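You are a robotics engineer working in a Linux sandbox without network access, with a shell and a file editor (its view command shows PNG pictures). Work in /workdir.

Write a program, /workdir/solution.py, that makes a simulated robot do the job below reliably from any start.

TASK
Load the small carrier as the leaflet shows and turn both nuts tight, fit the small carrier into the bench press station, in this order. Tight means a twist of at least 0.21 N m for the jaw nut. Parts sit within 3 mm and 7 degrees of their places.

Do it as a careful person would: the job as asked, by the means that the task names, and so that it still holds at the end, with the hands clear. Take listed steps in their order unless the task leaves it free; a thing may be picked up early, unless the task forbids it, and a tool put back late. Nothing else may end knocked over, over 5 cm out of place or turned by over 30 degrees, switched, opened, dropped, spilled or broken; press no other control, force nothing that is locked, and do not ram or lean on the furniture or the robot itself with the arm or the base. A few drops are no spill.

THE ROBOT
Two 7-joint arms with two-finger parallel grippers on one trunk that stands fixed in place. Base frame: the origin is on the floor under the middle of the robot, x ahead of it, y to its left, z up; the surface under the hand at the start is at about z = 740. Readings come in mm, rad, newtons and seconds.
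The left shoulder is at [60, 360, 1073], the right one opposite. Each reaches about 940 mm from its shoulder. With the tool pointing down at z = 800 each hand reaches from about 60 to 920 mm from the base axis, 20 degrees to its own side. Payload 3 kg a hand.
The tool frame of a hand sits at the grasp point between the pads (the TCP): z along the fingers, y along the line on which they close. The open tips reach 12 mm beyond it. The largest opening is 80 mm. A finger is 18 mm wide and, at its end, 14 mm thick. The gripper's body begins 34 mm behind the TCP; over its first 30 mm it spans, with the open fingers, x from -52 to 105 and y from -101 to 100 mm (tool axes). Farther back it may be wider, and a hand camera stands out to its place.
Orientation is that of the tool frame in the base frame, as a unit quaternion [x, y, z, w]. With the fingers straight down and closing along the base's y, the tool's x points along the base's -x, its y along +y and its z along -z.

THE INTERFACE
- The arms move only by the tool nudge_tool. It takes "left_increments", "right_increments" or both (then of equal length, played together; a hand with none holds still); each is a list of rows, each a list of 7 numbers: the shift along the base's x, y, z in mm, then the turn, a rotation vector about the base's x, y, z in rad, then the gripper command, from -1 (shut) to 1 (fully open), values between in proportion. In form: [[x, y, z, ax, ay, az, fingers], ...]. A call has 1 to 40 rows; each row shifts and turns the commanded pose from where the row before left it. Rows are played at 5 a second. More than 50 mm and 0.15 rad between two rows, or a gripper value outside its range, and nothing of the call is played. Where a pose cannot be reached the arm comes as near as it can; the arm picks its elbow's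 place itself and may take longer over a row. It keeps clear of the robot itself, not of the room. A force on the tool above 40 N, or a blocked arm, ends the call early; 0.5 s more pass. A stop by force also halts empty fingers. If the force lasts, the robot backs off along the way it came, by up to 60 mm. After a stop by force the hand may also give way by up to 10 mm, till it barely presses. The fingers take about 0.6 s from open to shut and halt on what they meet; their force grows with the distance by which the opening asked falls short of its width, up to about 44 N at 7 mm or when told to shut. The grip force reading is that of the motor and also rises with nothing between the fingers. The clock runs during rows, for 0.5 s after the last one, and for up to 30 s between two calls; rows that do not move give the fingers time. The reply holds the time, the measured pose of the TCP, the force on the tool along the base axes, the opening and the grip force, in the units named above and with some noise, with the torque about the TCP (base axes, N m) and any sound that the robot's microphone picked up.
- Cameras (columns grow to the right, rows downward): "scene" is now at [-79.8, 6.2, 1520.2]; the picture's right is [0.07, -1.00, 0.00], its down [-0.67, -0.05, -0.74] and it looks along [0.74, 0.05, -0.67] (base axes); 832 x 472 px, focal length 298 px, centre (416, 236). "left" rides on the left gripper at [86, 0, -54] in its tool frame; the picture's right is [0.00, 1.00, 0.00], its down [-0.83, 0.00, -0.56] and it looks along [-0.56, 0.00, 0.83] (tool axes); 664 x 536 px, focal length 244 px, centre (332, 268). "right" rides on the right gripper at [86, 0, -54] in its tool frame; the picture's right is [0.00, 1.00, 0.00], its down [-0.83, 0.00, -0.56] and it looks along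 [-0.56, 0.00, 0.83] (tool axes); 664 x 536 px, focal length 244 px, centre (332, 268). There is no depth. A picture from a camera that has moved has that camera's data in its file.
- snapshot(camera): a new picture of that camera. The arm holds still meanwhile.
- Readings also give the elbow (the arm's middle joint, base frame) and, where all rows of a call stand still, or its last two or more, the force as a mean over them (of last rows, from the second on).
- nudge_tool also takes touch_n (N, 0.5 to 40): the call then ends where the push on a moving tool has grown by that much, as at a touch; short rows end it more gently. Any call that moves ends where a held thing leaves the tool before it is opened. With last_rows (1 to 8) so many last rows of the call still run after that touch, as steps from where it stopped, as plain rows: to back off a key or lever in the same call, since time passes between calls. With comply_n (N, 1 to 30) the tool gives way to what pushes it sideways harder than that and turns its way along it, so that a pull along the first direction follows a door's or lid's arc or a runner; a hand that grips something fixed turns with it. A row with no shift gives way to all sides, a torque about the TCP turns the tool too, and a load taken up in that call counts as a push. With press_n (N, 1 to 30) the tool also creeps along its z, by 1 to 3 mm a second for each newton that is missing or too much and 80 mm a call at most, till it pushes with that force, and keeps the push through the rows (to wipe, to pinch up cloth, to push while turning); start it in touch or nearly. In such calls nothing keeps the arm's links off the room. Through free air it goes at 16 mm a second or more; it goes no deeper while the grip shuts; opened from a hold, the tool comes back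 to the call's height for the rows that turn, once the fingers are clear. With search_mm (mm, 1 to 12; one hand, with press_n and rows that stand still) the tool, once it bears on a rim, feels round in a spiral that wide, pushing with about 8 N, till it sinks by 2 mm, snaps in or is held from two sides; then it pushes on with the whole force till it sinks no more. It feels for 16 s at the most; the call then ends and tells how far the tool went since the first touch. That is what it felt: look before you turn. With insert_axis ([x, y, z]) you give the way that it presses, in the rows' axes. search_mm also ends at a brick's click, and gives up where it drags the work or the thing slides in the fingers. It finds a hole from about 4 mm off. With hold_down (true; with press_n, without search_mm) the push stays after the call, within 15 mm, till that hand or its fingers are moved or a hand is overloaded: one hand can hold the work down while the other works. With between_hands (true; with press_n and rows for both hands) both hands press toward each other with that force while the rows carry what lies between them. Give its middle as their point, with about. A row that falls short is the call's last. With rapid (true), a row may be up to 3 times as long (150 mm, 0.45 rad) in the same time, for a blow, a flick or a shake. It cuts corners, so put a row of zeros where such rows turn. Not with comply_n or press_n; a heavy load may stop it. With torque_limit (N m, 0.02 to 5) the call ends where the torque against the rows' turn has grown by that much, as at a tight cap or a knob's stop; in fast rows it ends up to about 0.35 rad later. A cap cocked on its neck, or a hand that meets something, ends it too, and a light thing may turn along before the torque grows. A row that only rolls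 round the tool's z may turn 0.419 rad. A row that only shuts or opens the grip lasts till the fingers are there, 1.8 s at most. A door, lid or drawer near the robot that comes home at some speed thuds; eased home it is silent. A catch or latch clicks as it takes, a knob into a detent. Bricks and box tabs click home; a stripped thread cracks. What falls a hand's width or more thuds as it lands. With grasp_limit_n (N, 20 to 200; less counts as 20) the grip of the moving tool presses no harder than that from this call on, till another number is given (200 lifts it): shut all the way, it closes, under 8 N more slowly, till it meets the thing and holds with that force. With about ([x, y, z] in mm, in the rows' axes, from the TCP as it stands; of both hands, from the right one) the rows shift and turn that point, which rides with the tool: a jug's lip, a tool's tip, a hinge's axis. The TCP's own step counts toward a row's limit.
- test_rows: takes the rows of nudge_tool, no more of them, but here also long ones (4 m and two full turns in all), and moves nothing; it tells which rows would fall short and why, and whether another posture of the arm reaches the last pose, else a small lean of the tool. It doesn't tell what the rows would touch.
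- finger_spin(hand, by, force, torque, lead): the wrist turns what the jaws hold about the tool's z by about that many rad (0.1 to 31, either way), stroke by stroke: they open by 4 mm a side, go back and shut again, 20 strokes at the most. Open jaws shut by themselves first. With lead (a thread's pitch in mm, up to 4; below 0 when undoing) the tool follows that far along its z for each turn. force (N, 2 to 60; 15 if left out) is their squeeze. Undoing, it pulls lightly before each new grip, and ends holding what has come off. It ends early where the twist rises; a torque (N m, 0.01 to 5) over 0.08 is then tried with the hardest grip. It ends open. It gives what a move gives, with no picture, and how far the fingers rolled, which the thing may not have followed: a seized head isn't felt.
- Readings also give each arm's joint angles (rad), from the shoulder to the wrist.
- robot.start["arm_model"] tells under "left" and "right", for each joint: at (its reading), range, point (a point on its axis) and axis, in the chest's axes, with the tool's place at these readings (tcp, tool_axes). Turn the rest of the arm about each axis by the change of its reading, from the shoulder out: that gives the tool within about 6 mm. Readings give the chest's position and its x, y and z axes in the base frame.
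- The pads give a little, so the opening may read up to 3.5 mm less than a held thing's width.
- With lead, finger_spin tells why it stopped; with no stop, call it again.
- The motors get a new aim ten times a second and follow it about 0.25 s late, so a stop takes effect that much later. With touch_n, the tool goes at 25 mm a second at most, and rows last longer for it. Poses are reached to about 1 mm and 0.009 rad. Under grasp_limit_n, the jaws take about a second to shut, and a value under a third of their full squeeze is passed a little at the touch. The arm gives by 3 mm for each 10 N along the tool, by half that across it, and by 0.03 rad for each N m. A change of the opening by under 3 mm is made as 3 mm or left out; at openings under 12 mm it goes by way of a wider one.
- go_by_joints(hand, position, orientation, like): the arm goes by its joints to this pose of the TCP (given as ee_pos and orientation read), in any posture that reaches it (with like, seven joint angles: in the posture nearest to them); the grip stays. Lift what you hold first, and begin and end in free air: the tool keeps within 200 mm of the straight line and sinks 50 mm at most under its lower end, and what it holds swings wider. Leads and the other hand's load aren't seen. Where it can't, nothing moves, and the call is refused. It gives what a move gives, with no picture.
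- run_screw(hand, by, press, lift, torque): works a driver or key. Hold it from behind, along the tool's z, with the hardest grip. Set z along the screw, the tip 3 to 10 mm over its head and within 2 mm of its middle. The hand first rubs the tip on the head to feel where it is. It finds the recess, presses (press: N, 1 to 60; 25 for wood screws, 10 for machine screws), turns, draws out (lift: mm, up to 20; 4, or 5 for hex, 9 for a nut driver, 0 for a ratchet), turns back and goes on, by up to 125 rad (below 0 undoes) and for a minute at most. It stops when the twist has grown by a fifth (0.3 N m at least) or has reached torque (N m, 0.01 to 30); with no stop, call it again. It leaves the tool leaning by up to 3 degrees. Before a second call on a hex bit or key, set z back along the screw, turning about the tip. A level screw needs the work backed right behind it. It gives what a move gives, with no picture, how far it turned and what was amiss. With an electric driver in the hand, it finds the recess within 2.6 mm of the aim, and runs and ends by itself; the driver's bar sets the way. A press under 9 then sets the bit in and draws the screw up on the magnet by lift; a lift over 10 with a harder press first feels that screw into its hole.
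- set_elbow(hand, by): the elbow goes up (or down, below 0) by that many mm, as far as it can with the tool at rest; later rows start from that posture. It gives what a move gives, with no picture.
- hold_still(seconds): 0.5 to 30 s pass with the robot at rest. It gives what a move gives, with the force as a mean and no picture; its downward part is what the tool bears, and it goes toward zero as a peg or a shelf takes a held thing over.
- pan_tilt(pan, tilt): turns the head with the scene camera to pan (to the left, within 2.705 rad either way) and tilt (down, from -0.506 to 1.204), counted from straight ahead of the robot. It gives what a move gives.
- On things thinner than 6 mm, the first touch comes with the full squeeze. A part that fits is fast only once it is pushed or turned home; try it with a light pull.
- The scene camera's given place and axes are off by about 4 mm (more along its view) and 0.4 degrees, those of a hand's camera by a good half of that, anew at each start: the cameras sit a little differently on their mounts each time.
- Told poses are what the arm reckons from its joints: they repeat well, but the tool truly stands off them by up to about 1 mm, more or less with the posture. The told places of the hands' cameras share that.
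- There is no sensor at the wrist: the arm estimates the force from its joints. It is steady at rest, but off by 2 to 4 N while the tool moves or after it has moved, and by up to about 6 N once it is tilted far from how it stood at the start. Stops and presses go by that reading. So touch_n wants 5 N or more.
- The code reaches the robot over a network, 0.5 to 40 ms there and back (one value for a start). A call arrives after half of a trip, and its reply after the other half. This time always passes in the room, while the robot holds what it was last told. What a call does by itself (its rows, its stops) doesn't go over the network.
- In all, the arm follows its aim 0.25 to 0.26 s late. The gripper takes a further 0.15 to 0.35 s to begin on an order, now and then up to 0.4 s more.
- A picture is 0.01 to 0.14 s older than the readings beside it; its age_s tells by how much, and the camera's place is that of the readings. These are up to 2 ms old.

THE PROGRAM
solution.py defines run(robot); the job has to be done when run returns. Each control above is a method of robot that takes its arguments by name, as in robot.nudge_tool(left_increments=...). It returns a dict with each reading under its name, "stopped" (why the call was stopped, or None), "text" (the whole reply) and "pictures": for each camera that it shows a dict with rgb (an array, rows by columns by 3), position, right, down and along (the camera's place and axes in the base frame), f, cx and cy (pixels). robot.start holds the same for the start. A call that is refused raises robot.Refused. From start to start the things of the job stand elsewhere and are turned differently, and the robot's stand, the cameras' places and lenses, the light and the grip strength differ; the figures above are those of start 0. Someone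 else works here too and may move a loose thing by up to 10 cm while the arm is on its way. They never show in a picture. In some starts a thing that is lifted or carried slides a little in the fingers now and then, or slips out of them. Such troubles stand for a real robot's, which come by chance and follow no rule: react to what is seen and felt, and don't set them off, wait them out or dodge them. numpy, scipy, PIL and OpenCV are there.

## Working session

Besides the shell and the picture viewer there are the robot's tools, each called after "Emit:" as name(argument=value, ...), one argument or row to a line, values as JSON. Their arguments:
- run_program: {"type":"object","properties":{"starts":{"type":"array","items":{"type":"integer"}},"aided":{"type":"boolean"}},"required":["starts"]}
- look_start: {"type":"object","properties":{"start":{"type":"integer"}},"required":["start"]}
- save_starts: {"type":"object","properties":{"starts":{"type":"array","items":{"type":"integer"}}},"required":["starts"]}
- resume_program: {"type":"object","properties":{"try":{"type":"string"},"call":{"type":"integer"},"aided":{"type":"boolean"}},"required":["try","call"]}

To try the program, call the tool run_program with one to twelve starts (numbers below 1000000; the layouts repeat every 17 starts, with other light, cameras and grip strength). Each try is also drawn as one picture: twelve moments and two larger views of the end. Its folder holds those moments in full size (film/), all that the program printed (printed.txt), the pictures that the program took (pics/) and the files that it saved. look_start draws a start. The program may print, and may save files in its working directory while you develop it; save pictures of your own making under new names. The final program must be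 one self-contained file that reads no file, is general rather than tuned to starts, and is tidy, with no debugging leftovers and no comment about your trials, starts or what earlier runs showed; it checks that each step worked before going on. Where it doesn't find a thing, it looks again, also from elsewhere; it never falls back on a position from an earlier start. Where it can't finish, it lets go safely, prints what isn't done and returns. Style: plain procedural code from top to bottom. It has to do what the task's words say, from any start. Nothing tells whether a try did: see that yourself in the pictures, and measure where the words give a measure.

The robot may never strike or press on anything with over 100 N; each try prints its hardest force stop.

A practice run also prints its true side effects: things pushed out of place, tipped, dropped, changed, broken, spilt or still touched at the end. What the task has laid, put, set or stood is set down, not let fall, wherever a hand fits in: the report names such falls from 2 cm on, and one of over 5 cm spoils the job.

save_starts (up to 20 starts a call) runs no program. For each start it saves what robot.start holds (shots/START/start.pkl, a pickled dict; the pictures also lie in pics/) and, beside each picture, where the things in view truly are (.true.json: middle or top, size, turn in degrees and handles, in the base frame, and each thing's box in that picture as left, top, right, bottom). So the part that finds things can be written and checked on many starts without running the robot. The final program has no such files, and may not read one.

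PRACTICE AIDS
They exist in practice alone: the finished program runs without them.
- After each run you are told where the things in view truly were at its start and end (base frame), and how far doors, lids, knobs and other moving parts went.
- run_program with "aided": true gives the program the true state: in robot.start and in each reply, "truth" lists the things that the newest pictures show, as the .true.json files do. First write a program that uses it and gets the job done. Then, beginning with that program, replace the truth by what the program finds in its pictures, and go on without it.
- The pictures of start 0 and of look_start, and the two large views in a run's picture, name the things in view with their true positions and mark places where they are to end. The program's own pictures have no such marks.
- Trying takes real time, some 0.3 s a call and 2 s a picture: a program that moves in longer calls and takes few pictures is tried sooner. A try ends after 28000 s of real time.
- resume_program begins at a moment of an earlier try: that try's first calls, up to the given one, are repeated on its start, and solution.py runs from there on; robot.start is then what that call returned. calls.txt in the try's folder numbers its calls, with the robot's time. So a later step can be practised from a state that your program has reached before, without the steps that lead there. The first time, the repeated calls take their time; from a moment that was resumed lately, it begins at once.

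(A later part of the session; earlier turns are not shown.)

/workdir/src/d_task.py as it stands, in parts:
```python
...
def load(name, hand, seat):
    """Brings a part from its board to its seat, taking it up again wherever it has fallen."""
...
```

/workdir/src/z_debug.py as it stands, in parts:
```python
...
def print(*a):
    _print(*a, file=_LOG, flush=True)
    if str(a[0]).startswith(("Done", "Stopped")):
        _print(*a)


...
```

```bash
cd /workdir && grep -n " c43[0-9] " runs/046_start74/log.txt | cut -c1-700; ./pl.sh 046_start74 195 222; sed -n 80,200p src/z_debug.py; ls runs/046_start74 runs/046_start74/film
```

```text
305: 707.2 c430 == load left guide right
306: 709.2 c431    l travel {} [487.4  90.6 863.9] F [0.8, -0.2, 1.7] Tz -0.04 w 80.0 0.0  ['left hand out of reach, approached as far as the arm can: row 2 (row 2: the arm would meet the other arm; short by 9.0 mm and 0.0 rad)']
307: 710.0 c432    l travel {} [487.5  90.5 863.6] F [1.0, -0.1, 1.9] Tz -0.04 w 80.0 0.0  ['left hand out of reach, approached as far as the arm can: row 1 (row 1: the arm would meet the other arm; short by 18.0 mm and 0.0 rad)']
308: 710.7 c433    l travel {} [487.5  90.5 863.5] F [0.9, -0.2, 1.7] Tz -0.04 w 80.0 0.0  ['left hand out of reach, approached as far as the arm can: row 1 (row 1: the arm would meet the other arm; short by 18.0 mm and 0.0 rad)']
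309: 713.2 c434   by joints left [-0.9  1.4  1.5  2.5 -2.1  1.4  1.7] [-0.3  0.6  0.9  2.4 -1.6  1.1  1.4] stopped (left hand): the force on the tool passed its limit at 40 N (the readings are from after the stop); the commanded pose is now the measured one
323: 713.2 c434 == wind_up
324: 719.7 c437    l travel {} [495.  143.5 904.3] F [1.6, 1.7, 1.9] Tz 0.0 w 80.0 0.0  ['left hand out of reach, approached as far as the arm can: row 3 (row 3: the arm would meet the other arm; short by 17.0 mm and 0.052 rad)']
325: 720.5 c438    l travel {} [495.  143.2 904.3] F [1.5, 1.3, 1.9] Tz 0.02 w 80.0 0.1  ['left hand out of reach, approached as far as the arm can: row 1 (row 1: the arm would meet the other arm; short by 26.0 mm and 0.087 rad)']
326: 721.2 c439    l travel {} [494.9 143.2 904.3] F [1.6, 1.3, 2.0] Tz 0.04 w 80.0 0.0  ['left hand out of reach, approached as far as the arm can: row 1 (row 1: the arm would meet the other arm; short by 26.0 mm and 0.087 rad)']
 282.6 c197 r pick {'touch_n': 8} [ 697.3 -145.4 770.6] F [0.0, -1.3, 0.2] Tz 0.17 w 40.2 0.1
 284.0 c198 r pick {} [ 697. -145.3 770.6] F [2.8, 0.9, -0.9] Tz 0.13 w 29.0 40.3
 289.5 c203 #203 see_hold nut (641.2 25.0 848.7 y-179.9 t0.1) share 0.72 | true-est [-0.2 1. ] z [849.0, 864.0] yaw 0.0 tilt 0
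 289.5 c203 #203 see_hold nut (641.3 25.7 848.3 y-179.9 t0.4) share 0.73 | true-est [-0.3 0.3] z [849.0, 864.0] yaw 0.0 tilt 0
 289.5 c203 #203 follow_carrier stack (640.7 89.8 740.1 y0.4 t0.1) share 0.80 | true-est [-0.3 0.6] z [740.0, 838.0] yaw 0.0 tilt 0
 292.7 c206 sunk err [ 0.1 -0.8 0.4 -0.1 0.1 -0.4]
 294.2 c207 r insert {'touch_n': 7} [641.1 22.5 843.8] F [1.8, 1.1, 2.7] Tz 0.16 w 29.2 40.2 TOUCH
 298.1 c211 #211 follow_carrier stack (640.9 89.2 740.1 y0.3 t0.1) share 0.80 | true-est [-0.5 1.1] z [740.0, 838.0] yaw 0.0 tilt 0
 298.1 c211 #211 seen_seated nut (640.9 23.1 831.5 y-179.7 t0.4) share 0.88 | true-est [0.1 0.9] z [831.0, 846.0] yaw 0.0 tilt 0
 298.1 c211 == tighten_nuts
 298.1 c211 == slide_carrier
 306.6 c215 #215 follow_carrier stack (639.8 91.1 740.0 y0.3 t0.0) share 0.88 | true-est [ 0.7 -0.8] z [740.0, 838.0] yaw 0.0 tilt 0
 310.1 c217 l take_hold {'touch_n': 8} [489.4 90.9 768. ] F [0.9, -0.7, 2.7] Tz 0.05 w 60.0 0.0
 311.7 c218 l take_hold {} [488.8 90.6 768.1] F [1.2, -0.4, 2.7] Tz -0.04 w 42.0 39.9
 311.7 c218 == run_down left nut
 319.5 c221 #221 follow_carrier stack (640.5 90.3 740.4 y-0.1 t0.1) share 0.75 | true-est [-0.1 -0.4] z [740.0, 838.0] yaw 0.0 tilt 0
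Stopped: the left hand does not get out of the way. Not done: loading the guides and drifts, fitting into the press.
Traceback (most recent call last):
 File "solution.py", line 1630, in outer
 return inner(*a, **k)
 File "solution.py", line 1265, in load
 make_way_for(hand)
 ~~~~~~~~~~~~^^^^^^
 File "solution.py", line 577, in make_way_for
 park("left" if hand == "right" else "right")
 ~~~~^^^^^^^^^^^^^^^^^^^^^^^^^^^^^^^^^^^^^^^^
 File "solution.py", line 573, in park
 raise RuntimeError(f"the {hand} hand does not get out of the way")
RuntimeError: the left hand does not get out of the way
            _say("  #%d" % _D["calls"], _sys._getframe(1).f_code.co_name, kind, _p(pose), "share %.2f" % share,
                 _true(kind, pose) if kind in _TN or kind in ("stack", "carrier") else "")
            _D["log"].append(dict(call=_D["calls"], by=_sys._getframe(1).f_code.co_name, kind=kind, pose=pose, share=share, args=a, loaded=dict(loaded), bench=dict(bench),
                                  waiting=dict(waiting), held=dict(held), views=[{k: v for k, v in w.items() if k not in ("rgb", "maps", "solids")} for w in (view if isinstance(view, list) else [view])], truth=_D["truth"], r={k: v for k, v in rig["readings"].items() if k not in ("pictures", "text", "truth")}))
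        return out
    globals()[name] = outer


for _n in ("fit", "search", "search_level"):
    _wrap(_n)


def _announce(name):
    inner = globals()[name]

    def outer(*a, **k):
        _say("==", name, *[x for x in a[:2] if isinstance(x, str)])
        _D.setdefault("states", {})[_D["calls"]] = (name, a, dict(bench), dict(loaded), dict(rig["lens"]), dict(rig["opening"]), dict(waiting), dict(held))
        return inner(*a, **k)
    globals()[name] = outer


for _n in ("load", "slide_carrier", "tighten_nuts", "run_down", "tighten", "nose_onto_bed", "push_home", "draw_closer", "find_loose", "fit_into_press", "put_on_bench", "see_at_press", "drag_clear", "wind_up"):
    _announce(_n)
_sink = sink_to


def sink_to(hand, pose):
    _sink(hand, pose)
    _say("   sunk err", coordinates(hand, tool_pose(hand)) - coordinates(hand, pose))


_look = look


def look(hand):
    view = _look(hand)
    view.update(call=_D["calls"], hand=hand, width=reading(hand, "grip_width"))
    return view


_refine = refine


def refine(views, kind, pose, leans, relief):
    out, share = _refine(views, kind, pose, leans, relief)
    if len(leans) == 3:
        _say("     refine", len(leans), kind, _p(middle_of(kind, out) @ shift(*-out[:3, 3]) @ out), "share %.2f" % share, _true(kind, middle_of(kind, out)))
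    return out, share


_sightings = sightings


def sightings(views, kind, centre, radius, relief, count):
    _D.setdefault("sight", []).append(dict(call=_D["calls"], kind=kind, centre=centre, radius=radius, loaded=dict(loaded), bench=dict(bench), waiting=dict(waiting), truth=_D["truth"],
                                           views=[{k: v for k, v in w.items() if k not in ("rgb", "maps", "solids")} for w in views]))
    radius > 50 and _say("     truly", [(t["centre"], t["yaw"] + 90, t["tilt"], t["foot_top_z"]) for t in _D["truth"] if t["name"] == _TN[kind]])
    return _sightings(views, kind, centre, radius, relief, count)


_pick = pick


def pick(hand, kind, pose, square, width):
    grasp = inverse(pose) @ square
    if not alike(grasp, usual_grasp(kind), 0.1, 0.1) or tilt_of(pose) > 1:
        _say("     grasp", coordinates(hand, square), "in part", grasp[:3, 3], "z", grasp[:3, 2], "y", grasp[:3, 1], "w", width)
    return _pick(hand, kind, pose, square, width)


_play = play
_INJECT = {"p": 0.0, "most": 1, "rng": np.random.default_rng(0), "count": {}}


def play(hand, steps, **options):
    callers = [_sys._getframe(k).f_code.co_name for k in (1, 2, 3)]
    if "carry" in callers and _INJECT["p"] and rig["opening"][hand] == 0 and _INJECT["count"].get(len(loaded), 0) < _INJECT["most"]:
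        hits = np.flatnonzero(_INJECT["rng"].random(len(steps)) < _INJECT["p"])
        if len(hits) and hits[0] < 36:
            k = hits[0]
            _INJECT["count"][len(loaded)] = _INJECT["count"].get(len(loaded), 0) + 1
            rows = [[*map(float, step), -1 if n < k else (held["width"] + 4) / 40 - 1] for n, step in enumerate(steps[:k + 3])]
            rig["readings"] = rig["robot"].nudge_tool(**{f"{hand}_increments": rows})
            pause(1.0)
            _say("!! INJECTED DROP", held["kind"], reading(hand, "ee_pos"))
            rise(hand, 20)
            grip(hand, 0)
            return False
    return _play(hand, steps, **options)


_wind = wind_up


def wind_up():
    _tb.print_exc(limit=-4, file=_LOG)
    _wind()


_run = run


def run(robot):
    try:
        _run(_Robot(robot))
        _say("RETURNED")
    except Exception:
        _tb.print_exc(limit=-3, file=_sys.stdout)
        for c in ("left", "right", "scene"):
            robot.snapshot(camera=c)
    finally:
        _pk.dump((_D["log"], _D.get("states"), _D.get("sight")), open("log.pkl", "wb"))
runs/046_start74:
calls.txt
film
film.png
log.pkl
log.txt
pics
printed.txt
solution.py

runs/046_start74/film:
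00_0s.png
01_27s.png
02_66s.png
03_92s.png
04_120s.png
05_174s.png
06_219s.png
07_306s.png
08_381s.png
09_472s.png
10_666s.png
11_731s.png
```

```bash
cd /workdir && cat > t8.py <<'E'
import pickle,sys,glob,numpy as np
np.set_printoptions(precision=2,suppress=True,linewidth=200)
for d in sorted(glob.glob('runs/046_*')+glob.glob('runs/038_*')):
    log,states,_=pickle.load(open(d+'/log.pkl','rb'))
    c=[k for k,v in states.items() if v[0]=='run_down']
    if not c: continue
    L=[e for e in log if e['call']>=c[0]-4 and e['call']<=c[0]+4]
    print(d)
    for e in (L[0],L[-1]): print('  ',e['call'],e['by'],np.array(e['r']['left_joint angles']),np.array(e['r']['left_elbow']),np.array(e['r']['left_ee_pos']))
E
python3 t8.py
```

```text
runs/038_start58
   534 follow_carrier [-0.41  0.61  0.92  2.39 -1.9   0.64  2.07] [ 289.   389.  1304.1] [489.1  89.9 808.1]
   540 follow_carrier [-0.49  0.84  0.97  2.37 -2.06  0.81  2.06] [ 326.1  426.  1250.1] [487.8  90.6 768.3]
runs/038_start59
   251 follow_carrier [-0.41  0.59  0.9   2.4  -1.92  0.62  2.08] [ 286.2  387.1 1307. ] [487.7  92.9 808.3]
   257 follow_carrier [-0.49  0.83  0.97  2.36 -2.06  0.81  2.07] [ 326.   424.1 1251. ] [489.   90.7 767.9]
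runs/038_start60
   223 follow_carrier [-0.42  0.61  0.92  2.39 -1.9   0.65  2.07] [ 289.1  389.  1303.9] [489.4  89.5 808.3]
   229 follow_carrier [-0.51  0.87  1.    2.37 -2.06  0.86  2.08] [ 329.9  430.1 1243.1] [488.6  88.5 768. ]
runs/038_start61
   223 follow_carrier [-0.41  0.61  0.92  2.38 -1.89  0.65  2.06] [ 290.   388.9 1303.1] [490.8  89.  807.8]
   229 follow_carrier [-0.47  0.82  0.96  2.36 -2.04  0.79  2.07] [ 326.   420.1 1253. ] [490.3  90.7 768.1]
runs/038_start62
   227 follow_carrier [-0.41  0.61  0.91  2.38 -1.89  0.64  2.06] [ 290.   388.  1303.8] [491.2  89.5 807.7]
   233 follow_carrier [-0.49  0.84  0.98  2.36 -2.06  0.82  2.07] [ 327.2  425.9 1249. ] [489.1  90.9 767.7]
runs/038_start63
   212 follow_carrier [-0.42  0.62  0.94  2.38 -1.89  0.67  2.07] [ 292.   391.1 1300.8] [489.1  85.6 808.2]
   218 follow_carrier [-0.48  0.85  0.98  2.36 -2.05  0.83  2.08] [ 329.  423. 1248.] [487.7  85.3 768.2]
runs/038_start64
   255 follow_carrier [-0.43  0.62  0.94  2.39 -1.9   0.67  2.07] [ 291.9  393.  1300.9] [490.1  89.1 808.2]
   261 follow_carrier [-0.48  0.84  0.98  2.36 -2.04  0.82  2.08] [ 328.2  424.2 1248.1] [489.5  88.8 768. ]
runs/038_start65
   225 follow_carrier [-0.42  0.61  0.93  2.39 -1.9   0.65  2.06] [ 290.  391. 1303.] [488.6  90.9 807.4]
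   231 follow_carrier [-0.5   0.84  0.98  2.37 -2.07  0.81  2.07] [ 326.1  427.  1250.1] [488.3  93.6 767.8]
runs/038_start66
   231 follow_carrier [-0.41  0.6   0.92  2.39 -1.89  0.64  2.06] [ 289.   388.  1303.9] [488.7  89.6 808.5]
   237 follow_carrier [-0.49  0.85  0.98  2.36 -2.06  0.83  2.07] [ 327.9  426.1 1246.9] [489.   89.1 767.5]
runs/038_start67
   222 follow_carrier [-0.41  0.61  0.92  2.39 -1.9   0.64  2.07] [ 289.9  389.9 1303. ] [490.5  90.7 807.7]
   228 follow_carrier [-0.48  0.82  0.96  2.36 -2.05  0.79  2.07] [ 325.2  422.1 1253. ] [491.1  92.3 768.7]
runs/038_start68
   212 follow_carrier [-0.42  0.61  0.93  2.39 -1.89  0.65  2.06] [ 289.   391.  1304.2] [489.   90.9 808.5]
   218 follow_carrier [-0.49  0.84  0.98  2.36 -2.06  0.82  2.08] [ 327.2  426.1 1249. ] [490.2  91.  767.9]
runs/038_start69
   212 follow_carrier [-0.43  0.62  0.94  2.39 -1.9   0.65  2.06] [ 291.1  394.2 1300.8] [489.2  90.2 807.8]
   218 follow_carrier [-0.49  0.84  0.98  2.37 -2.06  0.81  2.07] [ 327.1  426.1 1250. ] [488.8  91.2 768.5]
runs/046_start65
   251 follow_carrier [-0.43  0.62  0.94  2.39 -1.9   0.67  2.07] [ 291.1  394.1 1301.1] [489.3  89.5 808.1]
   257 follow_carrier [-0.48  0.83  0.97  2.36 -2.05  0.81  2.07] [ 326.   423.  1252.2] [489.6  91.4 768.6]
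runs/046_start70
   271 follow_carrier [-0.44  0.64  0.96  2.39 -1.9   0.69  2.07] [ 294.2  394.9 1298. ] [488.1  86.  807.7]
   277 follow_carrier [-0.51  0.88  1.01  2.36 -2.05  0.87  2.07] [ 331.1  432.1 1240.1] [488.2  86.3 768.2]
runs/046_start71
   468 follow_carrier [-0.43  0.62  0.94  2.39 -1.9   0.67  2.07] [ 291.1  393.1 1302.1] [488.4  90.1 808. ]
   474 follow_carrier [-0.49  0.84  0.97  2.37 -2.06  0.81  2.07] [ 326.1  426.  1251.1] [487.   92.1 768.1]
runs/046_start72
   215 follow_carrier [-0.41  0.61  0.92  2.39 -1.9   0.64  2.07] [ 289.   389.1 1304.1] [489.1  90.1 808. ]
   221 follow_carrier [-0.49  0.84  0.97  2.36 -2.07  0.81  2.08] [ 326.9  424.  1249.8] [488.7  89.4 768.3]
runs/046_start73
   240 follow_carrier [-0.43  0.62  0.94  2.39 -1.9   0.67  2.06] [ 291.   392.9 1300.9] [489.1  89.8 807.7]
   246 follow_carrier [-0.5   0.85  0.98  2.36 -2.05  0.83  2.07] [ 328.   427.1 1247.9] [488.9  90.3 767.8]
runs/046_start74
   215 follow_carrier [-0.43  0.62  0.94  2.39 -1.89  0.66  2.06] [ 290.9  392.  1301.9] [489.1  88.8 808.2]
   221 follow_carrier [-0.51  0.85  0.99  2.37 -2.06  0.83  2.07] [ 328.   429.9 1246.2] [488.5  90.5 768.1]
runs/046_start75
   214 follow_carrier [-0.42  0.62  0.93  2.39 -1.9   0.66  2.07] [ 290.   391.2 1301.8] [490.4  90.3 807.6]
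   220 follow_carrier [-0.49  0.84  0.98  2.36 -2.05  0.82  2.07] [ 326.9  426.1 1248.1] [490.1  91.6 767.8]
runs/046_start76
   230 follow_carrier [-0.4   0.61  0.91  2.39 -1.9   0.64  2.07] [ 288.9  387.1 1303.9] [489.8  88.8 807.6]
   236 follow_carrier [-0.46  0.81  0.94  2.35 -2.04  0.78  2.08] [ 325.   416.  1256.1] [489.9  89.7 767.8]
runs/046_start77
   222 follow_carrier [-0.42  0.61  0.92  2.39 -1.9   0.64  2.06] [ 289.1  389.9 1303. ] [489.2  90.6 807.5]
   228 follow_carrier [-0.49  0.84  0.98  2.37 -2.06  0.82  2.08] [ 327.1  425.1 1249.2] [487.7  90.4 767.7]
runs/046_start78
   222 follow_carrier [-0.44  0.62  0.95  2.4  -1.91  0.67  2.07] [ 291.   395.1 1301.1] [488.5  90.4 807.9]
   228 follow_carrier [-0.5   0.83  0.97  2.37 -2.05  0.8   2.07] [ 325.   426.1 1251.9] [487.9  92.5 769. ]
runs/046_start79
   223 follow_carrier [-0.42  0.61  0.92  2.39 -1.9   0.65  2.07] [ 288.9  390.  1304. ] [488.6  90.2 808.2]
   229 follow_carrier [-0.5   0.85  0.98  2.36 -2.05  0.83  2.07] [ 327.9  426.9 1246.9] [490.1  89.7 768.2]
runs/046_start80
   212 follow_carrier [-0.45  0.64  0.96  2.39 -1.91  0.68  2.07] [ 293.   398.  1298.1] [488.9  89.4 807.5]
   218 follow_carrier [-0.49  0.85  0.98  2.36 -2.05  0.83  2.07] [ 328.  426. 1248.] [488.7  89.5 768.3]
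```

View /workdir/runs/046_start74/film/07_306s.png

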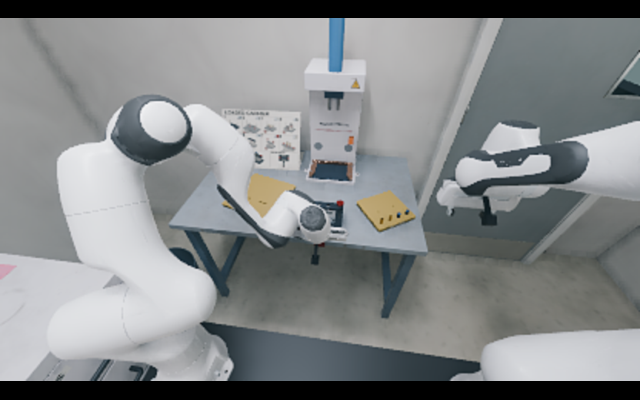

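```bash
cd /workdir && ./pl.sh 046_start65 -s | head -40; grep -n "passed its limit" runs/046_start*/log.txt | cut -c1-300; for s in 71 70 73; do echo $s; ./pl.sh 046_start$s -s | cut -c1-170 | head -50; done
```

```text
 105.8 c74 l pick {} [790.6 319.3 767.2] F [-1.3, -0.1, 1.0] Tz 0.21 w 57.4 0.0 STOP the force on the tool passed its limit at 40
 162.7 c97 refine 3 pad (791.3 313.9 758.7 y-173.2 t0.2) share 0.95 | true-est [-0.3 -0.9] z [754.0, 762.0] yaw 7.0 tilt 0
 285.1 c180 == draw_closer right
 991.4 c606 == nose_onto_bed
1040.2 c627 == push_home
Done: the carrier is loaded, its nuts are tight and it stands in the press.
runs/046_start65/log.txt:39: 105.8 c74    l pick {} [790.6 319.3 767.2] F [-1.3, -0.1, 1.0] Tz 0.21 w 57.4 0.0 STOP  the force on the tool passed its limit at 40 
runs/046_start74/log.txt:309: 713.2 c434   by joints left [-0.9  1.4  1.5  2.5 -2.1  1.4  1.7] [-0.3  0.6  0.9  2.4 -1.6  1.1  1.4] stopped (left hand): the force on the tool passed its limit at 40 N (the readings are from after the stop); the commanded pose is now the measured one
71
 162.4 c91 refine 3 pad (745.1 302.0 758.1 y172.6 t0.1) share 1.00 | true-est [-0.1 -0. ] z [754.0, 762.0] yaw -7.0 tilt 0
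 162.4 c91 == drag_clear left pad
 226.2 c116 refine 3 pad (745.6 301.5 757.9 y172.6 t0.2) share 0.97 | true-est [ 0.4 -0.5] z [754.0, 762.0] yaw -7.0 tilt 0
 226.2 c116 == drag_clear left pad
 296.4 c144 refine 3 pad (744.8 296.8 757.9 y172.4 t0.1) share 0.99 | true-est [0.2 0.2] z [754.0, 762.0] yaw -8.0 tilt 0
 296.4 c144 == drag_clear left pad
 366.4 c172 refine 3 pad (745.0 295.1 758.0 y172.3 t0.1) share 0.99 | true-est [-0. -0.1] z [754.0, 762.0] yaw -8.0 tilt 0
 366.4 c172 == drag_clear left pad
 436.3 c200 refine 3 pad (745.1 295.0 758.0 y172.3 t0.1) share 0.97 | true-est [-0.1 -0. ] z [754.0, 762.0] yaw -8.0 tilt 0
 436.3 c200 == drag_clear left pad
 507.7 c228 refine 3 pad (744.9 295.0 758.0 y172.3 t0.2) share 0.98 | true-est [0.1 0. ] z [754.0, 762.0] yaw -8.0 tilt 0
 518.4 c230 == drag_clear left pad
 582.0 c258 refine 3 pad (745.1 295.2 758.0 y172.3 t0.0) share 0.98 | true-est [-0.1 -0.2] z [754.0, 762.0] yaw -8.0 tilt 0
 582.0 c258 == drag_clear left pad
 651.0 c286 refine 3 pad (745.0 292.5 758.2 y172.4 t0.2) share 0.98 | true-est [ 0. -0.5] z [754.0, 762.0] yaw -8.0 tilt 0
 651.0 c286 grasp [741.4 265.6 769.2 43.6 -5.8 -97.6] in part [-0. 27.1 15. ] z [ 0. -0.7 -0.7] y [-1. -0. 0.] w 52
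 668.0 c290 == put_on_bench left
 741.8 c325 refine 3 pad (789.3 69.9 744.2 y134.7 t0.2) share 0.97 | true-est [-0.3 0.1] z [740.0, 748.0] yaw -45.0 tilt 0
1465.6 c779 == nose_onto_bed
1513.5 c800 == push_home
Done: the carrier is loaded, its nuts are tight and it stands in the press.
70
 77.0 c55 l carry {} [678.1 245. 823.8] F [-1.5, 0.8, 0.1] Tz -0.17 w 0.0 31.2 STOP the held thing left the tool; the commanded
 77.0 c55 == put_on_bench left
 134.4 c80 refine 3 dowel (661.2 281.2 767.0 y14.0 t0.6) share 0.86 | true-est [-0.2 0.8] z [754.0, 780.0] yaw -3.0 tilt 0
 134.4 c80 grasp [657.2 280.1 785.8 -4.4 17.5 14. ] in part [-4.1 -0. 32.7] z [-0.3 0. -1. ] y [0. 1. 0.] w 12
 228.0 c147 l carry {} [671.5 376.4 808.2] F [-1.3, 0.6, -1.2] Tz 0.09 w 0.0 27.2 STOP the held thing left the tool; the commanded
 228.0 c147 == put_on_bench left
 288.9 c169 refine 3 side plate (671.8 377.5 767.3 y4.8 t0.2) share 0.88 | true-est [0.2 0.5] z [744.0, 790.0] yaw 5.0 tilt 0
 939.3 c572 == nose_onto_bed
 986.1 c593 == push_home
Done: the carrier is loaded, its nuts are tight and it stands in the press.
73
 158.4 c115 l carry {} [701.6 457.9 807.8] F [1.8, -0.3, -1.0] Tz 0.13 w 0.0 20.9 STOP the held thing left the tool; the commanded
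 158.4 c115 == put_on_bench left
 222.0 c137 refine 3 side plate (700.2 457.6 766.7 y-24.9 t0.6) share 0.83 | true-est [-0.2 -0.6] z [744.0, 790.0] yaw -25.0 tilt 0
 928.1 c561 == nose_onto_bed
 979.2 c582 == nose_onto_bed
1030.1 c603 == push_home
Done: the carrier is loaded, its nuts are tight and it stands in the press.
```

```bash
cd /workdir && sed -n 315,512p src/d_task.py
```

```text
def hold_for_bench(kind, hold, width):
    """The hold and the pose of rest, as near to standing as can be, for setting a part down; None if there is none."""
    for stance in [np.eye(4)] + PARTS[kind]["fallen"]:
        rest = resting(kind, stance)
        same = min(equals(kind, hold), key=lambda same: tilt_of(rest @ inverse(same) @ DOWN))
        tool = rest @ inverse(same)
        if tilt_of(tool @ DOWN) < STEEPEST and moved(tool, hand_points(width + LOOSE))[:, 2].min() > 0:
            return same, rest
    return None


def pinch_faces(kind, pose):
    """Where a part can be pinched: the line of closing, the width, and points midway between the two faces."""
    half_x, half_y, bottom, top = PARTS[kind]["body"]
    halves, body = np.array([half_x, half_y, (top - bottom) / 2]), pose @ shift(z=(top + bottom) / 2)
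    if kind in ROUND:
        body = body @ turn(z=np.degrees(np.arctan2(-body[2, 0], body[2, 1])))
        spins = range(0, 180, 30) if abs(body[2, 2]) > 0.97 else [0]
        sides = [(body @ turn(z=spin), 0, halves * (0, 0, 1)) for spin in spins]
    else:
        sides = [(body, 0, halves * (0, 1, 1)), (body, 1, halves * (1, 0, 1))]
    end_spans = np.minimum(halves, 2.5 if kind in ROUND else 13) * (1, 1, 0)
    ends = (pose @ shift(z=length_of(kind) / 2), 2, end_spans)
    for place, axis, spans in sides + [ends]:
        width = (2 * half_x, 2 * half_y, length_of(kind))[axis]
        if abs(place[2, axis]) < 0.65 and width < 80 - LOOSE:
            for sign in (1, -1):
                yield sign * place[:3, axis], width, moved(place, grid_of(np.eye(3), spans, 1.5))


def pinches(hand, kind, pose, relief):
    """The ways to close the fingers on a part as it lies: how awkward each is, the tool's pose and the width."""
    for closing, width, face in pinch_faces(kind, pose):
        sideways = np.cross(closing, (0, 0, -1)) / np.linalg.norm(closing[:2])
        square = shift(*face.mean(0))
        square[:3, :3] = np.stack([sideways, closing, np.cross(sideways, closing)], 1)
        for lean in (0, 18, -18, 35, -35, 44, 52):
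            for aside in range(-25, 26, 5):
                tool = square @ shift(aside) @ turn(y=lean) @ shift(z=-3)
                if not comfortable(hand, tool, 5):
                    continue
                tool = tool @ shift(z=min(0, 29 + moved(inverse(tool) @ pose, corners_of(kind))[:, 2].min()))
                higher = max(0, arm_overlap(hand, relief, tool, hand_points(width + LOOSE)) + 0.3)
                tool = shift(*square[:3, 2] * higher / square[2, 2]) @ tool
                x, _, z = moved(inverse(tool), face).T
                bite = np.min([9 - abs(x), 11.5 - z, z + 4], axis=0).max()
                if bite > 2:
                    yield abs(lean) / 20 + abs(x.mean()) / 5 - min(bite, 6) + 3 * (width != width_of(kind)), tool, width


def grasps_for(hand, kind, pose, seat):
    """The grasps of a part, the handiest first, each as the part's pose, the tool's pose and the width.

    Those that lead straight to the seat come before those that only serve to set the part right.
    """
    relief = relief_of(things())
    if tilt_of(pose) < 2.5:
        pose = upright(*pose[:3, 3], yaw_of(pose))
    for same in equals(kind, pose):
        tool = same @ usual_grasp(kind)
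        if tilt_of(same) < 30 and usable(hand, within_reach(hand, tool), width_of(kind) + LOOSE, relief):
            yield same, tool, width_of(kind)
            break
    choices, offered = [], []
    for awkward, tool, width in pinches(hand, kind, pose, maximum_filter(relief, 5)):
        hold = inverse(tool) @ pose
        on_bench = hold_for_bench(kind, hold, width)
        if hold_for_seat(hand, kind, seat, hold, width, relief) is not None:
            choices.append((awkward, tool, width))
        elif on_bench is not None:
            choices.append((awkward + 5 + tilt_of(on_bench[1]) / 2, tool, width))
    for _, tool, width in sorted(choices, key=lambda choice: choice[0]):
        if not any(alike(tool, other, 60, 25) for other in offered):
            offered.append(tool)
            yield pose, tool, width


def room_for(hand, kind, hold, width, rest):
    """A free, level place near the hand at which it can set a held part to rest, and if possible grip it better."""
    relief = maximum_filter(relief_of(things()), 11)
    radius = np.linalg.norm(moved(rest, corners_of(kind))[:, :2], axis=1).max()
    footprint = grid_of(np.eye(3)[:2], (radius + 10, radius + 10), 2)
    spots = [bench["press"] @ shift(x, y) for x in range(-390, -149, 20) for y in range(-360, 601, 20)]
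    spots = [shift(z=ground(relief, spot[:3, 3]) - TABLE) @ spot for spot in spots
             if np.ptp(ground(relief, moved(spot, footprint))) < 0.1
             and apart(spot, bench["carrier"]) > 140 and hand_for_side(hand, spot) == hand]
    places = [spot @ turn(z=yaw) for spot in sorted(spots, key=lambda spot: apart(spot, tool_pose(hand)))
              for yaw in range(0, 360, 15)]
    setting = (rest @ inverse(hold), width + LOOSE)
    better = (usual_grasp(kind), width_of(kind) + WIDER) if tilt_of(rest) < 1 else (TIPPING, 70)
    for grasps, place in itertools.product(([setting, better], [setting]), places):
        if all(usable(hand, place @ grasp, opening, relief, 10) for grasp, opening in grasps):
            return place @ rest
    raise RuntimeError(f"there is no room to set a {kind} down")


# ---------------------------------------------------------------- loading

def draw_closer(hand, jaw, by):
    """Hooks both fingers behind a jaw that lies too far off to be gripped, and draws it closer."""
    outward = jaw if abs(wrapped(yaw_of(jaw) - bearing(hand, jaw))) < 90 else jaw @ turn(z=180)
    hook = outward @ shift(31, 0, 17.5) @ turn(y=-35) @ turn(z=180) @ DOWN
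    travel(hand, shift(z=30) @ hook, 44)
    if not move(hand, hook, step=6, touch_n=10):
        rise(hand, 1.5)
    move(hand, shift(*-(by + 6) * outward[:3, 0]) @ tool_pose(hand), step=4, touch_n=30)
    move(hand, shift(*5 * outward[:3, 0]) @ tool_pose(hand), shift(z=40) @ hook, step=12)
    return shift(*-by * outward[:3, 0]) @ jaw


def drag_clear(hand, kind, pose):
    """Sets the shut fingers on a part that they can't get round, and drags it toward open ground."""
    relief, middle = relief_of(things()), middle_of(kind, pose)
    surroundings = maximum_filter(relief, 41)

    def crowding(way):
        there = shift(*way) @ pose
        bumps = [overlap(relief, shift(*way * share) @ pose, outline_of(kind)) for share in (0.25, 0.5, 0.75, 1)]
        near_edge = max(0, -400 - (inverse(bench["press"]) @ there)[0, 3])
        return 10 * np.maximum(bumps, 1).sum() + ground(surroundings, moved(there, outline_of(kind))).mean() + near_edge

    way = min((moved(turn(z=angle), (30, 0, 0)) for angle in range(0, 360, 20)), key=crowding)
    for aside, lean, yaw in itertools.product((0, 5, -5, 10, -10), (0, 20, 40), range(0, 360, 15)):
        tool = middle @ shift(z=1) @ turn(z=yaw) @ DOWN @ turn(y=lean) @ shift(7 * np.sign(lean), aside, -12)
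        if all(usable(hand, shift(*way * share) @ tool, 0, relief) for share in (0, 0.5, 1)):
            travel(hand, shift(z=length_of(kind) / 2 + 15) @ tool, 2)
            if not move(hand, tool, step=3, touch_n=5):
                pressed = shift(z=-1.5) @ tool_pose(hand)
                move(hand, pressed, shift(*way) @ pressed, step=3, touch_n=20)
            rise(hand, 35)
            return
    raise RuntimeError(f"a {kind} lies where the fingers can't get at it")


def pick(hand, kind, pose, square, width):
    """Closes the fingers on a part from a tool pose that is square to it. Returns whether they hold it."""
    grasp = within_reach(hand, square)
    back = np.array([0, 0, 1]) - square[2, 1] * square[:3, 1]
    travel(hand, shift(*28 * back) @ grasp, width + LOOSE)
    move(hand, shift(*24 * back) @ grasp)
    move(hand, grasp, step=10, touch_n=8)
    if tool_pose(hand)[2, 3] < grasp[2, 3] + 3:
        grip(hand, 0)
        if holding(hand, width):
            missed = inverse(square) @ tool_pose(hand)
            pitch = np.degrees(np.arctan2(missed[0, 2], missed[2, 2]))
            held.update(kind=kind, width=width,
                        hold=inverse(square @ shift(missed[0, 3], 0, missed[2, 3]) @ turn(y=pitch)) @ pose)
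            return True
        grip(hand, width + LOOSE)
    rise(hand, 35)
    return False


def carry(hand, goal):
    """Takes the held part to a pose by the lowest way that is clear. Returns whether it got there."""
    here, there = tool_pose(hand), goal @ inverse(held["hold"])
    stages = [([there], 12)]
    if not alike(here, there, 15, 15):
        low, high = corners_of(held["kind"]).min(0) - (5, 5, 0), corners_of(held["kind"]).max(0) + (5, 5, 0)
        points = np.vstack([hand_points(held["width"]), moved(held["hold"], box_points(*zip(low, high), 3))])
        detour, relief = shift(*(bench["carrier"] @ shift(110) - there)[:2, 3]) @ there, relief_of(things())
        ways = [[here, there]] + ([[here, detour, there]] if comfortable(hand, detour, 5) else [])
        routes = [low_route(hand, way, points, relief) for way in ways]
        route = min(routes, key=lambda route: route[:, 2].max() + len(route))
        stages = [([pose_from(*route[0])], 8), ([pose_from(*waypoint) for waypoint in route[1:]], 25)] + stages
    return all(move(hand, *poses, step=step) and holding(hand, held["width"]) for poses, step in stages)


def see_hold(view):
    """Brings the hold up to date from a picture: as it was, unless the part has clearly slid."""
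    tool, shape, hold = view["tool"], SHAPES[held["kind"]], held["hold"]
    into_part = np.kron(np.eye(2), abs(hold[:3, :3].T))
    pose, share = fit([view], shape, tool @ hold, into_part @ (0.5, 0.2, 0.3, 0.7, 0.5, 0.2))
    poses = [tool @ turn(y=pitch) @ hold for pitch in range(-24, 25, 3)]
    level = np.cross(tool[:3, 1], (0, 0, 1))
    slid, slid_share = search([view], shape, poses, (np.cross(level, tool[:3, 1]), level), (14, 2),
                              into_part @ (1.5, 0.3, 2, 1.5, 3, 0.5))
    if slid_share > max(share + 0.12, 0.55):
        held["hold"] = inverse(tool) @ slid
    elif share > 0.5:
        held["hold"] = inverse(tool) @ pose


def line_up(hand, seat):
    """Holds the part just over its seat, true to it by sight. Returns whether it is there."""
    entrance = shift(z=PARTS[held["kind"]]["entry"]) @ seat
    if not carry(hand, shift(z=11) @ bench["carrier"] @ entrance):
        return False
    view = look(hand)
    if not holding(hand, held["width"]):
        return False
    see_hold(behind(view, (stack(), bench["carrier"])))
    if not follow_carrier(behind(view, (SHAPES[held["kind"]], view["tool"] @ held["hold"]))):
        return False
    hover = bench["carrier"] @ entrance @ inverse(held["hold"])
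    if not alike(hover, tool_pose(hand), 4, 3):
        return False
```

```bash
cd /workdir && ./pl.sh 046_start65 66 80; echo; ./pl.sh 046_start71 60 145; ./pl.sh 046_start71 284 300; grep -n '"head board"\|"pad"' -A3 src/a_shapes.py | head -40
```

```text
 93.5 c67 #67 follow_carrier stack (640.1 89.9 740.8 y0.3 t0.1) share 0.85 | true-est [-0.7 -0.7] z [740.0, 838.0] yaw 0.0 tilt 0
 93.5 c67 #67 seen_seated dowel (640.2 57.9 743.6 y160.3 t0.1) share 0.95 | true-est [-1.2 -0.9] z [743.0, 769.0] yaw 0.0 tilt 0
 93.5 c67 == load nylon pad left
 101.1 c70 #70 over_part pad (791.6 314.5 754.8 y6.6 t0.0) share 1.00 | true-est [-0.6 -1.5] z [754.0, 762.0] yaw 7.0 tilt 0
 104.9 c73 l pick {'touch_n': 8} [790.5 318.8 767.2] F [-0.7, -2.4, 2.4] Tz 0.0 w 62.0 0.1
 105.8 c74 l pick {} [790.6 319.3 767.2] F [-1.3, -0.1, 1.0] Tz 0.21 w 57.4 0.0 STOP the force on the tool passed its limit at 40
 106.7 c75 l pick {} [790.5 319.3 767.3] F [-1.4, -0.4, 0.5] Tz 0.15 w 62.4 0.1
 112.8 c79 == find_loose left nylon pad
Done: the carrier is loaded, its nuts are tight and it stands in the press.

 90.5 c62 sunk err [ 0.6 -0.3 0. -0.3 -0. 0.2]
 92.0 c63 l insert {'touch_n': 7} [639.6 59.2 766.1] F [0.5, 1.2, 4.6] Tz -0.09 w 10.9 43.6
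 95.9 c67 #67 follow_carrier stack (639.3 91.0 740.2 y-0.2 t0.1) share 0.86 | true-est [ 0.2 -0.2] z [740.0, 838.0] yaw 0.0 tilt 0
 95.9 c67 #67 seen_seated dowel (639.6 58.9 743.1 y159.8 t0.3) share 0.94 | true-est [0.4 0.1] z [743.0, 769.0] yaw 0.0 tilt 0
 95.9 c67 == load nylon pad left
 103.9 c70 #70 over_part pad (794.3 276.5 754.0 y-7.3 t0.0) share 0.24 | true-est [-49.3 25.5] z [754.0, 762.0] yaw -7.0 tilt 0
 109.2 c73 == find_loose left nylon pad
 119.0 c82 truly [([745.0, 302.0, 758.0], -7.0, 0, [754.0, 762.0])]
 162.4 c91 refine 3 pad (745.1 302.0 758.1 y172.6 t0.1) share 1.00 | true-est [-0.1 -0. ] z [754.0, 762.0] yaw -7.0 tilt 0
 162.4 c91 == drag_clear left pad
 174.1 c93 l drag_clear {'touch_n': 5} [745.5 301.5 774.6] F [1.5, 0.5, 1.1] Tz -0.06 w 1.1 0.1 TOUCH
 175.9 c94 l drag_clear {'touch_n': 20} [746.4 290.7 774.5] F [0.1, 1.0, 1.6] Tz -0.03 w 1.1 0.0 TOUCH
 180.2 c98 == find_loose left nylon pad
 188.3 c107 truly [([746.0, 301.0, 758.0], -7.0, 0, [754.0, 762.0])]
 226.2 c116 refine 3 pad (745.6 301.5 757.9 y172.6 t0.2) share 0.97 | true-est [ 0.4 -0.5] z [754.0, 762.0] yaw -7.0 tilt 0
 226.2 c116 == drag_clear left pad
 238.4 c118 l drag_clear {'touch_n': 5} [744.7 301.3 774.4] F [1.4, 1.2, 0.7] Tz 0.04 w 2.8 0.1 TOUCH
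 241.2 c119 l drag_clear {'touch_n': 20} [740.8 272.4 774.6] F [0.7, 6.1, 4.3] Tz 0.05 w 2.5 0.1
 251.5 c126 == find_loose left nylon pad
 259.8 c135 truly [([745.0, 297.0, 758.0], -8.0, 0, [754.0, 762.0])]
 296.4 c144 refine 3 pad (744.8 296.8 757.9 y172.4 t0.1) share 0.99 | true-est [0.2 0.2] z [754.0, 762.0] yaw -8.0 tilt 0
 296.4 c144 == drag_clear left pad
Done: the carrier is loaded, its nuts are tight and it stands in the press.
 651.0 c286 refine 3 pad (745.0 292.5 758.2 y172.4 t0.2) share 0.98 | true-est [ 0. -0.5] z [754.0, 762.0] yaw -8.0 tilt 0
 651.0 c286 grasp [741.4 265.6 769.2 43.6 -5.8 -97.6] in part [-0. 27.1 15. ] z [ 0. -0.7 -0.7] y [-1. -0. 0.] w 52
 666.1 c289 l pick {'touch_n': 8} [741.9 265.5 770.1] F [2.6, 0.3, 1.9] Tz 0.22 w 61.9 0.1
 668.0 c290 l pick {} [741.9 265.5 770.1] F [2.5, 0.4, 1.5] Tz 0.19 w 51.0 42.7
 668.0 c290 == put_on_bench left
 674.8 c295 #295 see_hold pad (789.9 70.2 754.5 y134.8 t0.2) share 1.00 | true-est [ 0.1 -0.2] z [754.0, 762.0] yaw -45.0 tilt 0
 674.8 c295 #295 see_hold pad (789.9 70.1 754.6 y134.8 t0.3) share 1.00 | true-est [ 0.1 -0.1] z [754.0, 762.0] yaw -45.0 tilt 0
 677.4 c298 sunk err [-0.8 0.5 -0.7 0.4 -0.1 -0.1]
 679.0 c299 l let_go {'touch_n': 6} [770.1 50.8 756.4] F [2.3, 1.2, 0.8] Tz -0.05 w 51.0 42.6 TOUCH
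 680.1 c300 l let_go {} [770.1 50.8 756.4] F [2.2, 0.9, 0.6] Tz -0.04 w 61.0 0.1
Done: the carrier is loaded, its nuts are tight and it stands in the press.
162:    "head board": joined(slab(0, 0, 130, 125, 0, 14, 12, corner=10),
163-                         box(-105, 52.5, 7, 30, 13, 14.2), box(-45, 0, 4, 76, 13, 14.2)),
164-    "jaw board": joined(slab(0, 0, 95, 95, 0, 18, 10, corner=10),
165-                        box(-65, 0, 7, 73, 17, 18.2), both_sides(lambda s: box(-5.5, 40 * s, 3, 3, 17, 24))),
--
167:    "pad": joined(slab(0, 0, 26, 48, 0, 8, 4, corner=4), both_sides(lambda s: ring(0, 32 * s, 8, 6.4))),
168-    "side plate": joined(
169-        both_sides(lambda s: joined(path([(2.7 * s, y, z) for y, z in PLATE_OUTLINE], 3),
170-                                    path([(-2, 25 * s, 34), (2, 25 * s, 34)], 1),
```

```bash
cd /workdir && cat > t9.py <<'E'
import pickle,sys,glob,numpy as np,re
np.set_printoptions(precision=2,suppress=True,linewidth=200)
for d in sorted(glob.glob(sys.argv[1])):
    log,states,_=pickle.load(open(d+'/log.pkl','rb'))
    txt=open(d+'/log.txt').read()
    g=[float(x) for x in re.findall(r"r tighten \{\}.* w 2\d\.\d (\d+\.\d)",txt)]
    L=[e for e in log if e['by']=='around_nut' and e['kind']=='nut']
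    rows=[]
    for e in L:
        N=sorted([t for t in e['truth'] if t['name']=='jaw nut'],key=lambda t:-t['centre'][1])
        J=[t for t in e['truth'] if t['name']=='clamp jaw']
        C=[t for t in e['truth'] if t['name']=='small carrier']
        if len(N)==2 and C: rows.append('%s(%d,%d)'%('L' if e['pose'][1,3]>90 else 'R',*[(t['yaw']-C[0]['yaw']+180)%360-180 for t in N]))
    pr=''.join('+' if 'STOP' in l else '-' for l in txt.split('\n') if "torque_limit" in l)
    print(d,'grip %.0f'%np.median(g),pr,'\n   ',' '.join(rows))
E
python3 t9.py 'runs/046_*'
```

```text
runs/046_start65 grip 23 ---+++-++++++ 
    L(1,-1) L(60,-1) L(121,-1) L(-179,-1) L(-119,-1) L(-59,-1) L(2,-1) L(62,-1) R(62,-1) R(62,61) R(62,121) R(62,-178) R(62,-118) R(62,-59) R(62,2) R(62,62) R(62,62) L(63,-78) R(-38,-78) L(-38,-79) R(-44,-78) L(-44,-78) R(-46,-78) L(-46,-79) R(-51,-79) L(-51,-80) R(-52,-81) L(-52,-80) R(-53,-80)
runs/046_start70 grip 40 ++++++++ 
    L(1,0) L(60,0) L(120,0) L(-179,1) L(-119,1) L(-59,1) L(1,1) L(61,1) R(61,1) R(62,61) R(61,121) R(61,-180) R(61,-120) R(61,-59) R(61,1) R(61,61) R(61,61) L(61,-95) R(-57,-95) L(-57,-96) R(-57,-95) L(-58,-96) R(-59,-96) L(-59,-96)
runs/046_start71 grip 43 -++++++++ 
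    L(0,0) L(60,0) L(120,0) L(-180,0) L(-120,0) L(-60,0) L(0,0) L(69,0) R(69,0) R(69,62) R(68,123) R(68,-177) R(68,-117) R(68,-57) R(68,4) R(68,100) R(68,100) L(68,-98) R(-59,-98) L(-59,-99) R(-60,-99) L(-60,-99) R(-61,-99) L(-61,-100) R(-61,-99)
runs/046_start72 grip 37 --++++++++ 
    L(0,0) L(60,1) L(120,0) L(-180,0) L(-120,0) L(-61,0) L(-1,0) R(-1,0) R(-1,62) R(-1,122) R(-1,-178) R(-1,-118) R(-1,-58) R(-1,2) R(-1,-164) R(-1,-164) L(-1,-85) R(79,-85) L(79,-105) R(0,-104) L(0,-105) R(0,-105) L(0,-106) R(-1,-106) L(0,-107)
runs/046_start73 grip 27 ---++++++++ 
    L(0,1) L(60,1) L(121,1) L(-179,1) L(-119,1) L(-59,0) L(1,0) L(172,0) R(172,0) R(172,61) R(172,121) R(172,-179) R(172,-119) R(172,-59) R(172,2) R(172,2) L(172,82) R(-84,82) L(-84,-54) R(-85,-55) L(-85,-60) R(-86,-59) L(-87,-62) R(-88,-63) L(-88,-65) R(-90,-64)
runs/046_start74 grip 40 --++++++++ 
    L(0,0) L(60,0) L(121,0) L(-179,0) L(-119,0) L(-59,0) L(1,0) R(1,0) R(1,61) R(1,122) R(1,-178) R(1,-118) R(1,-58) R(1,2) R(1,-166) R(1,-166) L(1,-86) R(81,-86) L(81,-107) R(0,-107) L(0,-107) R(0,-107) L(0,-108) R(1,-107) L(1,-107)
runs/046_start75 grip 44 --++++++++ 
    L(0,1) L(60,1) L(120,1) L(-180,1) L(-120,1) L(-60,1) L(0,1) L(-145,1) R(-145,1) R(-145,61) R(-145,122) R(-145,-178) R(-145,-118) R(-145,-58) R(-145,2) R(-145,88) R(-145,88) L(-145,-143) R(0,-143) L(0,-143) R(0,-143) L(0,-144) R(0,-144) L(0,-144) R(0,-144) L(-1,-144)
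runs/046_start76 grip 26 ---++++++++ 
    L(0,0) L(60,0) L(119,0) L(179,0) L(-121,-1) L(-61,-1) L(-1,-1) R(-1,-1) R(-1,60) R(-1,122) R(-1,-178) R(-1,-118) R(-1,-58) R(-1,2) R(-1,2) L(-1,82) R(79,82) L(80,-87) R(-47,-87) L(-47,-88) R(-51,-88) L(-51,-88) R(-53,-88) L(-54,-88) R(-55,-88)
runs/046_start77 grip 26 ---++++++++ 
    L(0,0) L(60,0) L(121,0) L(-179,0) L(-119,0) L(-59,0) L(140,0) R(140,0) R(140,61) R(140,121) R(140,-179) R(140,-119) R(140,-58) R(140,79) R(140,79) L(140,159) R(-141,159) L(-141,-116) R(1,-115) L(1,-116) R(1,-116) L(0,-116) R(0,-117) L(0,-117) R(0,-117)
runs/046_start78 grip 43 --++++++++ 
    L(0,0) L(59,0) L(119,0) L(-180,1) L(-120,1) L(-60,1) L(0,0) L(102,1) R(102,1) R(102,62) R(102,122) R(102,-178) R(102,-117) R(102,-57) R(102,4) R(102,64) R(102,64) L(102,-116) R(-59,-116) L(-59,-116) R(-60,-116) L(-60,-117) R(-62,-117) L(-62,-117) R(-62,-117) L(-63,-118)
runs/046_start79 grip 37 --++++++++ 
    L(0,1) L(60,1) L(120,1) L(-179,1) L(-119,1) L(-59,1) L(1,1) L(144,1) R(144,1) R(144,62) R(144,121) R(144,-179) R(144,-118) R(144,-59) R(144,2) R(144,72) R(144,72) L(144,-110) R(-20,-110) L(-20,-111) R(-21,-111) L(-21,-111) R(-20,-111) L(-20,-111) R(-20,-111) L(-20,-112)
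runs/046_start80 grip 33 ----++++++++ 
    L(-1,0) L(59,0) L(120,1) L(-180,1) L(-120,0) L(-60,0) L(0,0) R(0,0) R(0,62) R(0,122) R(0,-178) R(0,-118) R(0,-57) R(0,3) R(0,3) L(0,83) R(79,83) L(79,-90) R(-51,-90) L(-51,-91) R(-60,-91) L(-60,-91) R(-62,-91) L(-62,-91) R(-62,-91) L(-63,-92)
```

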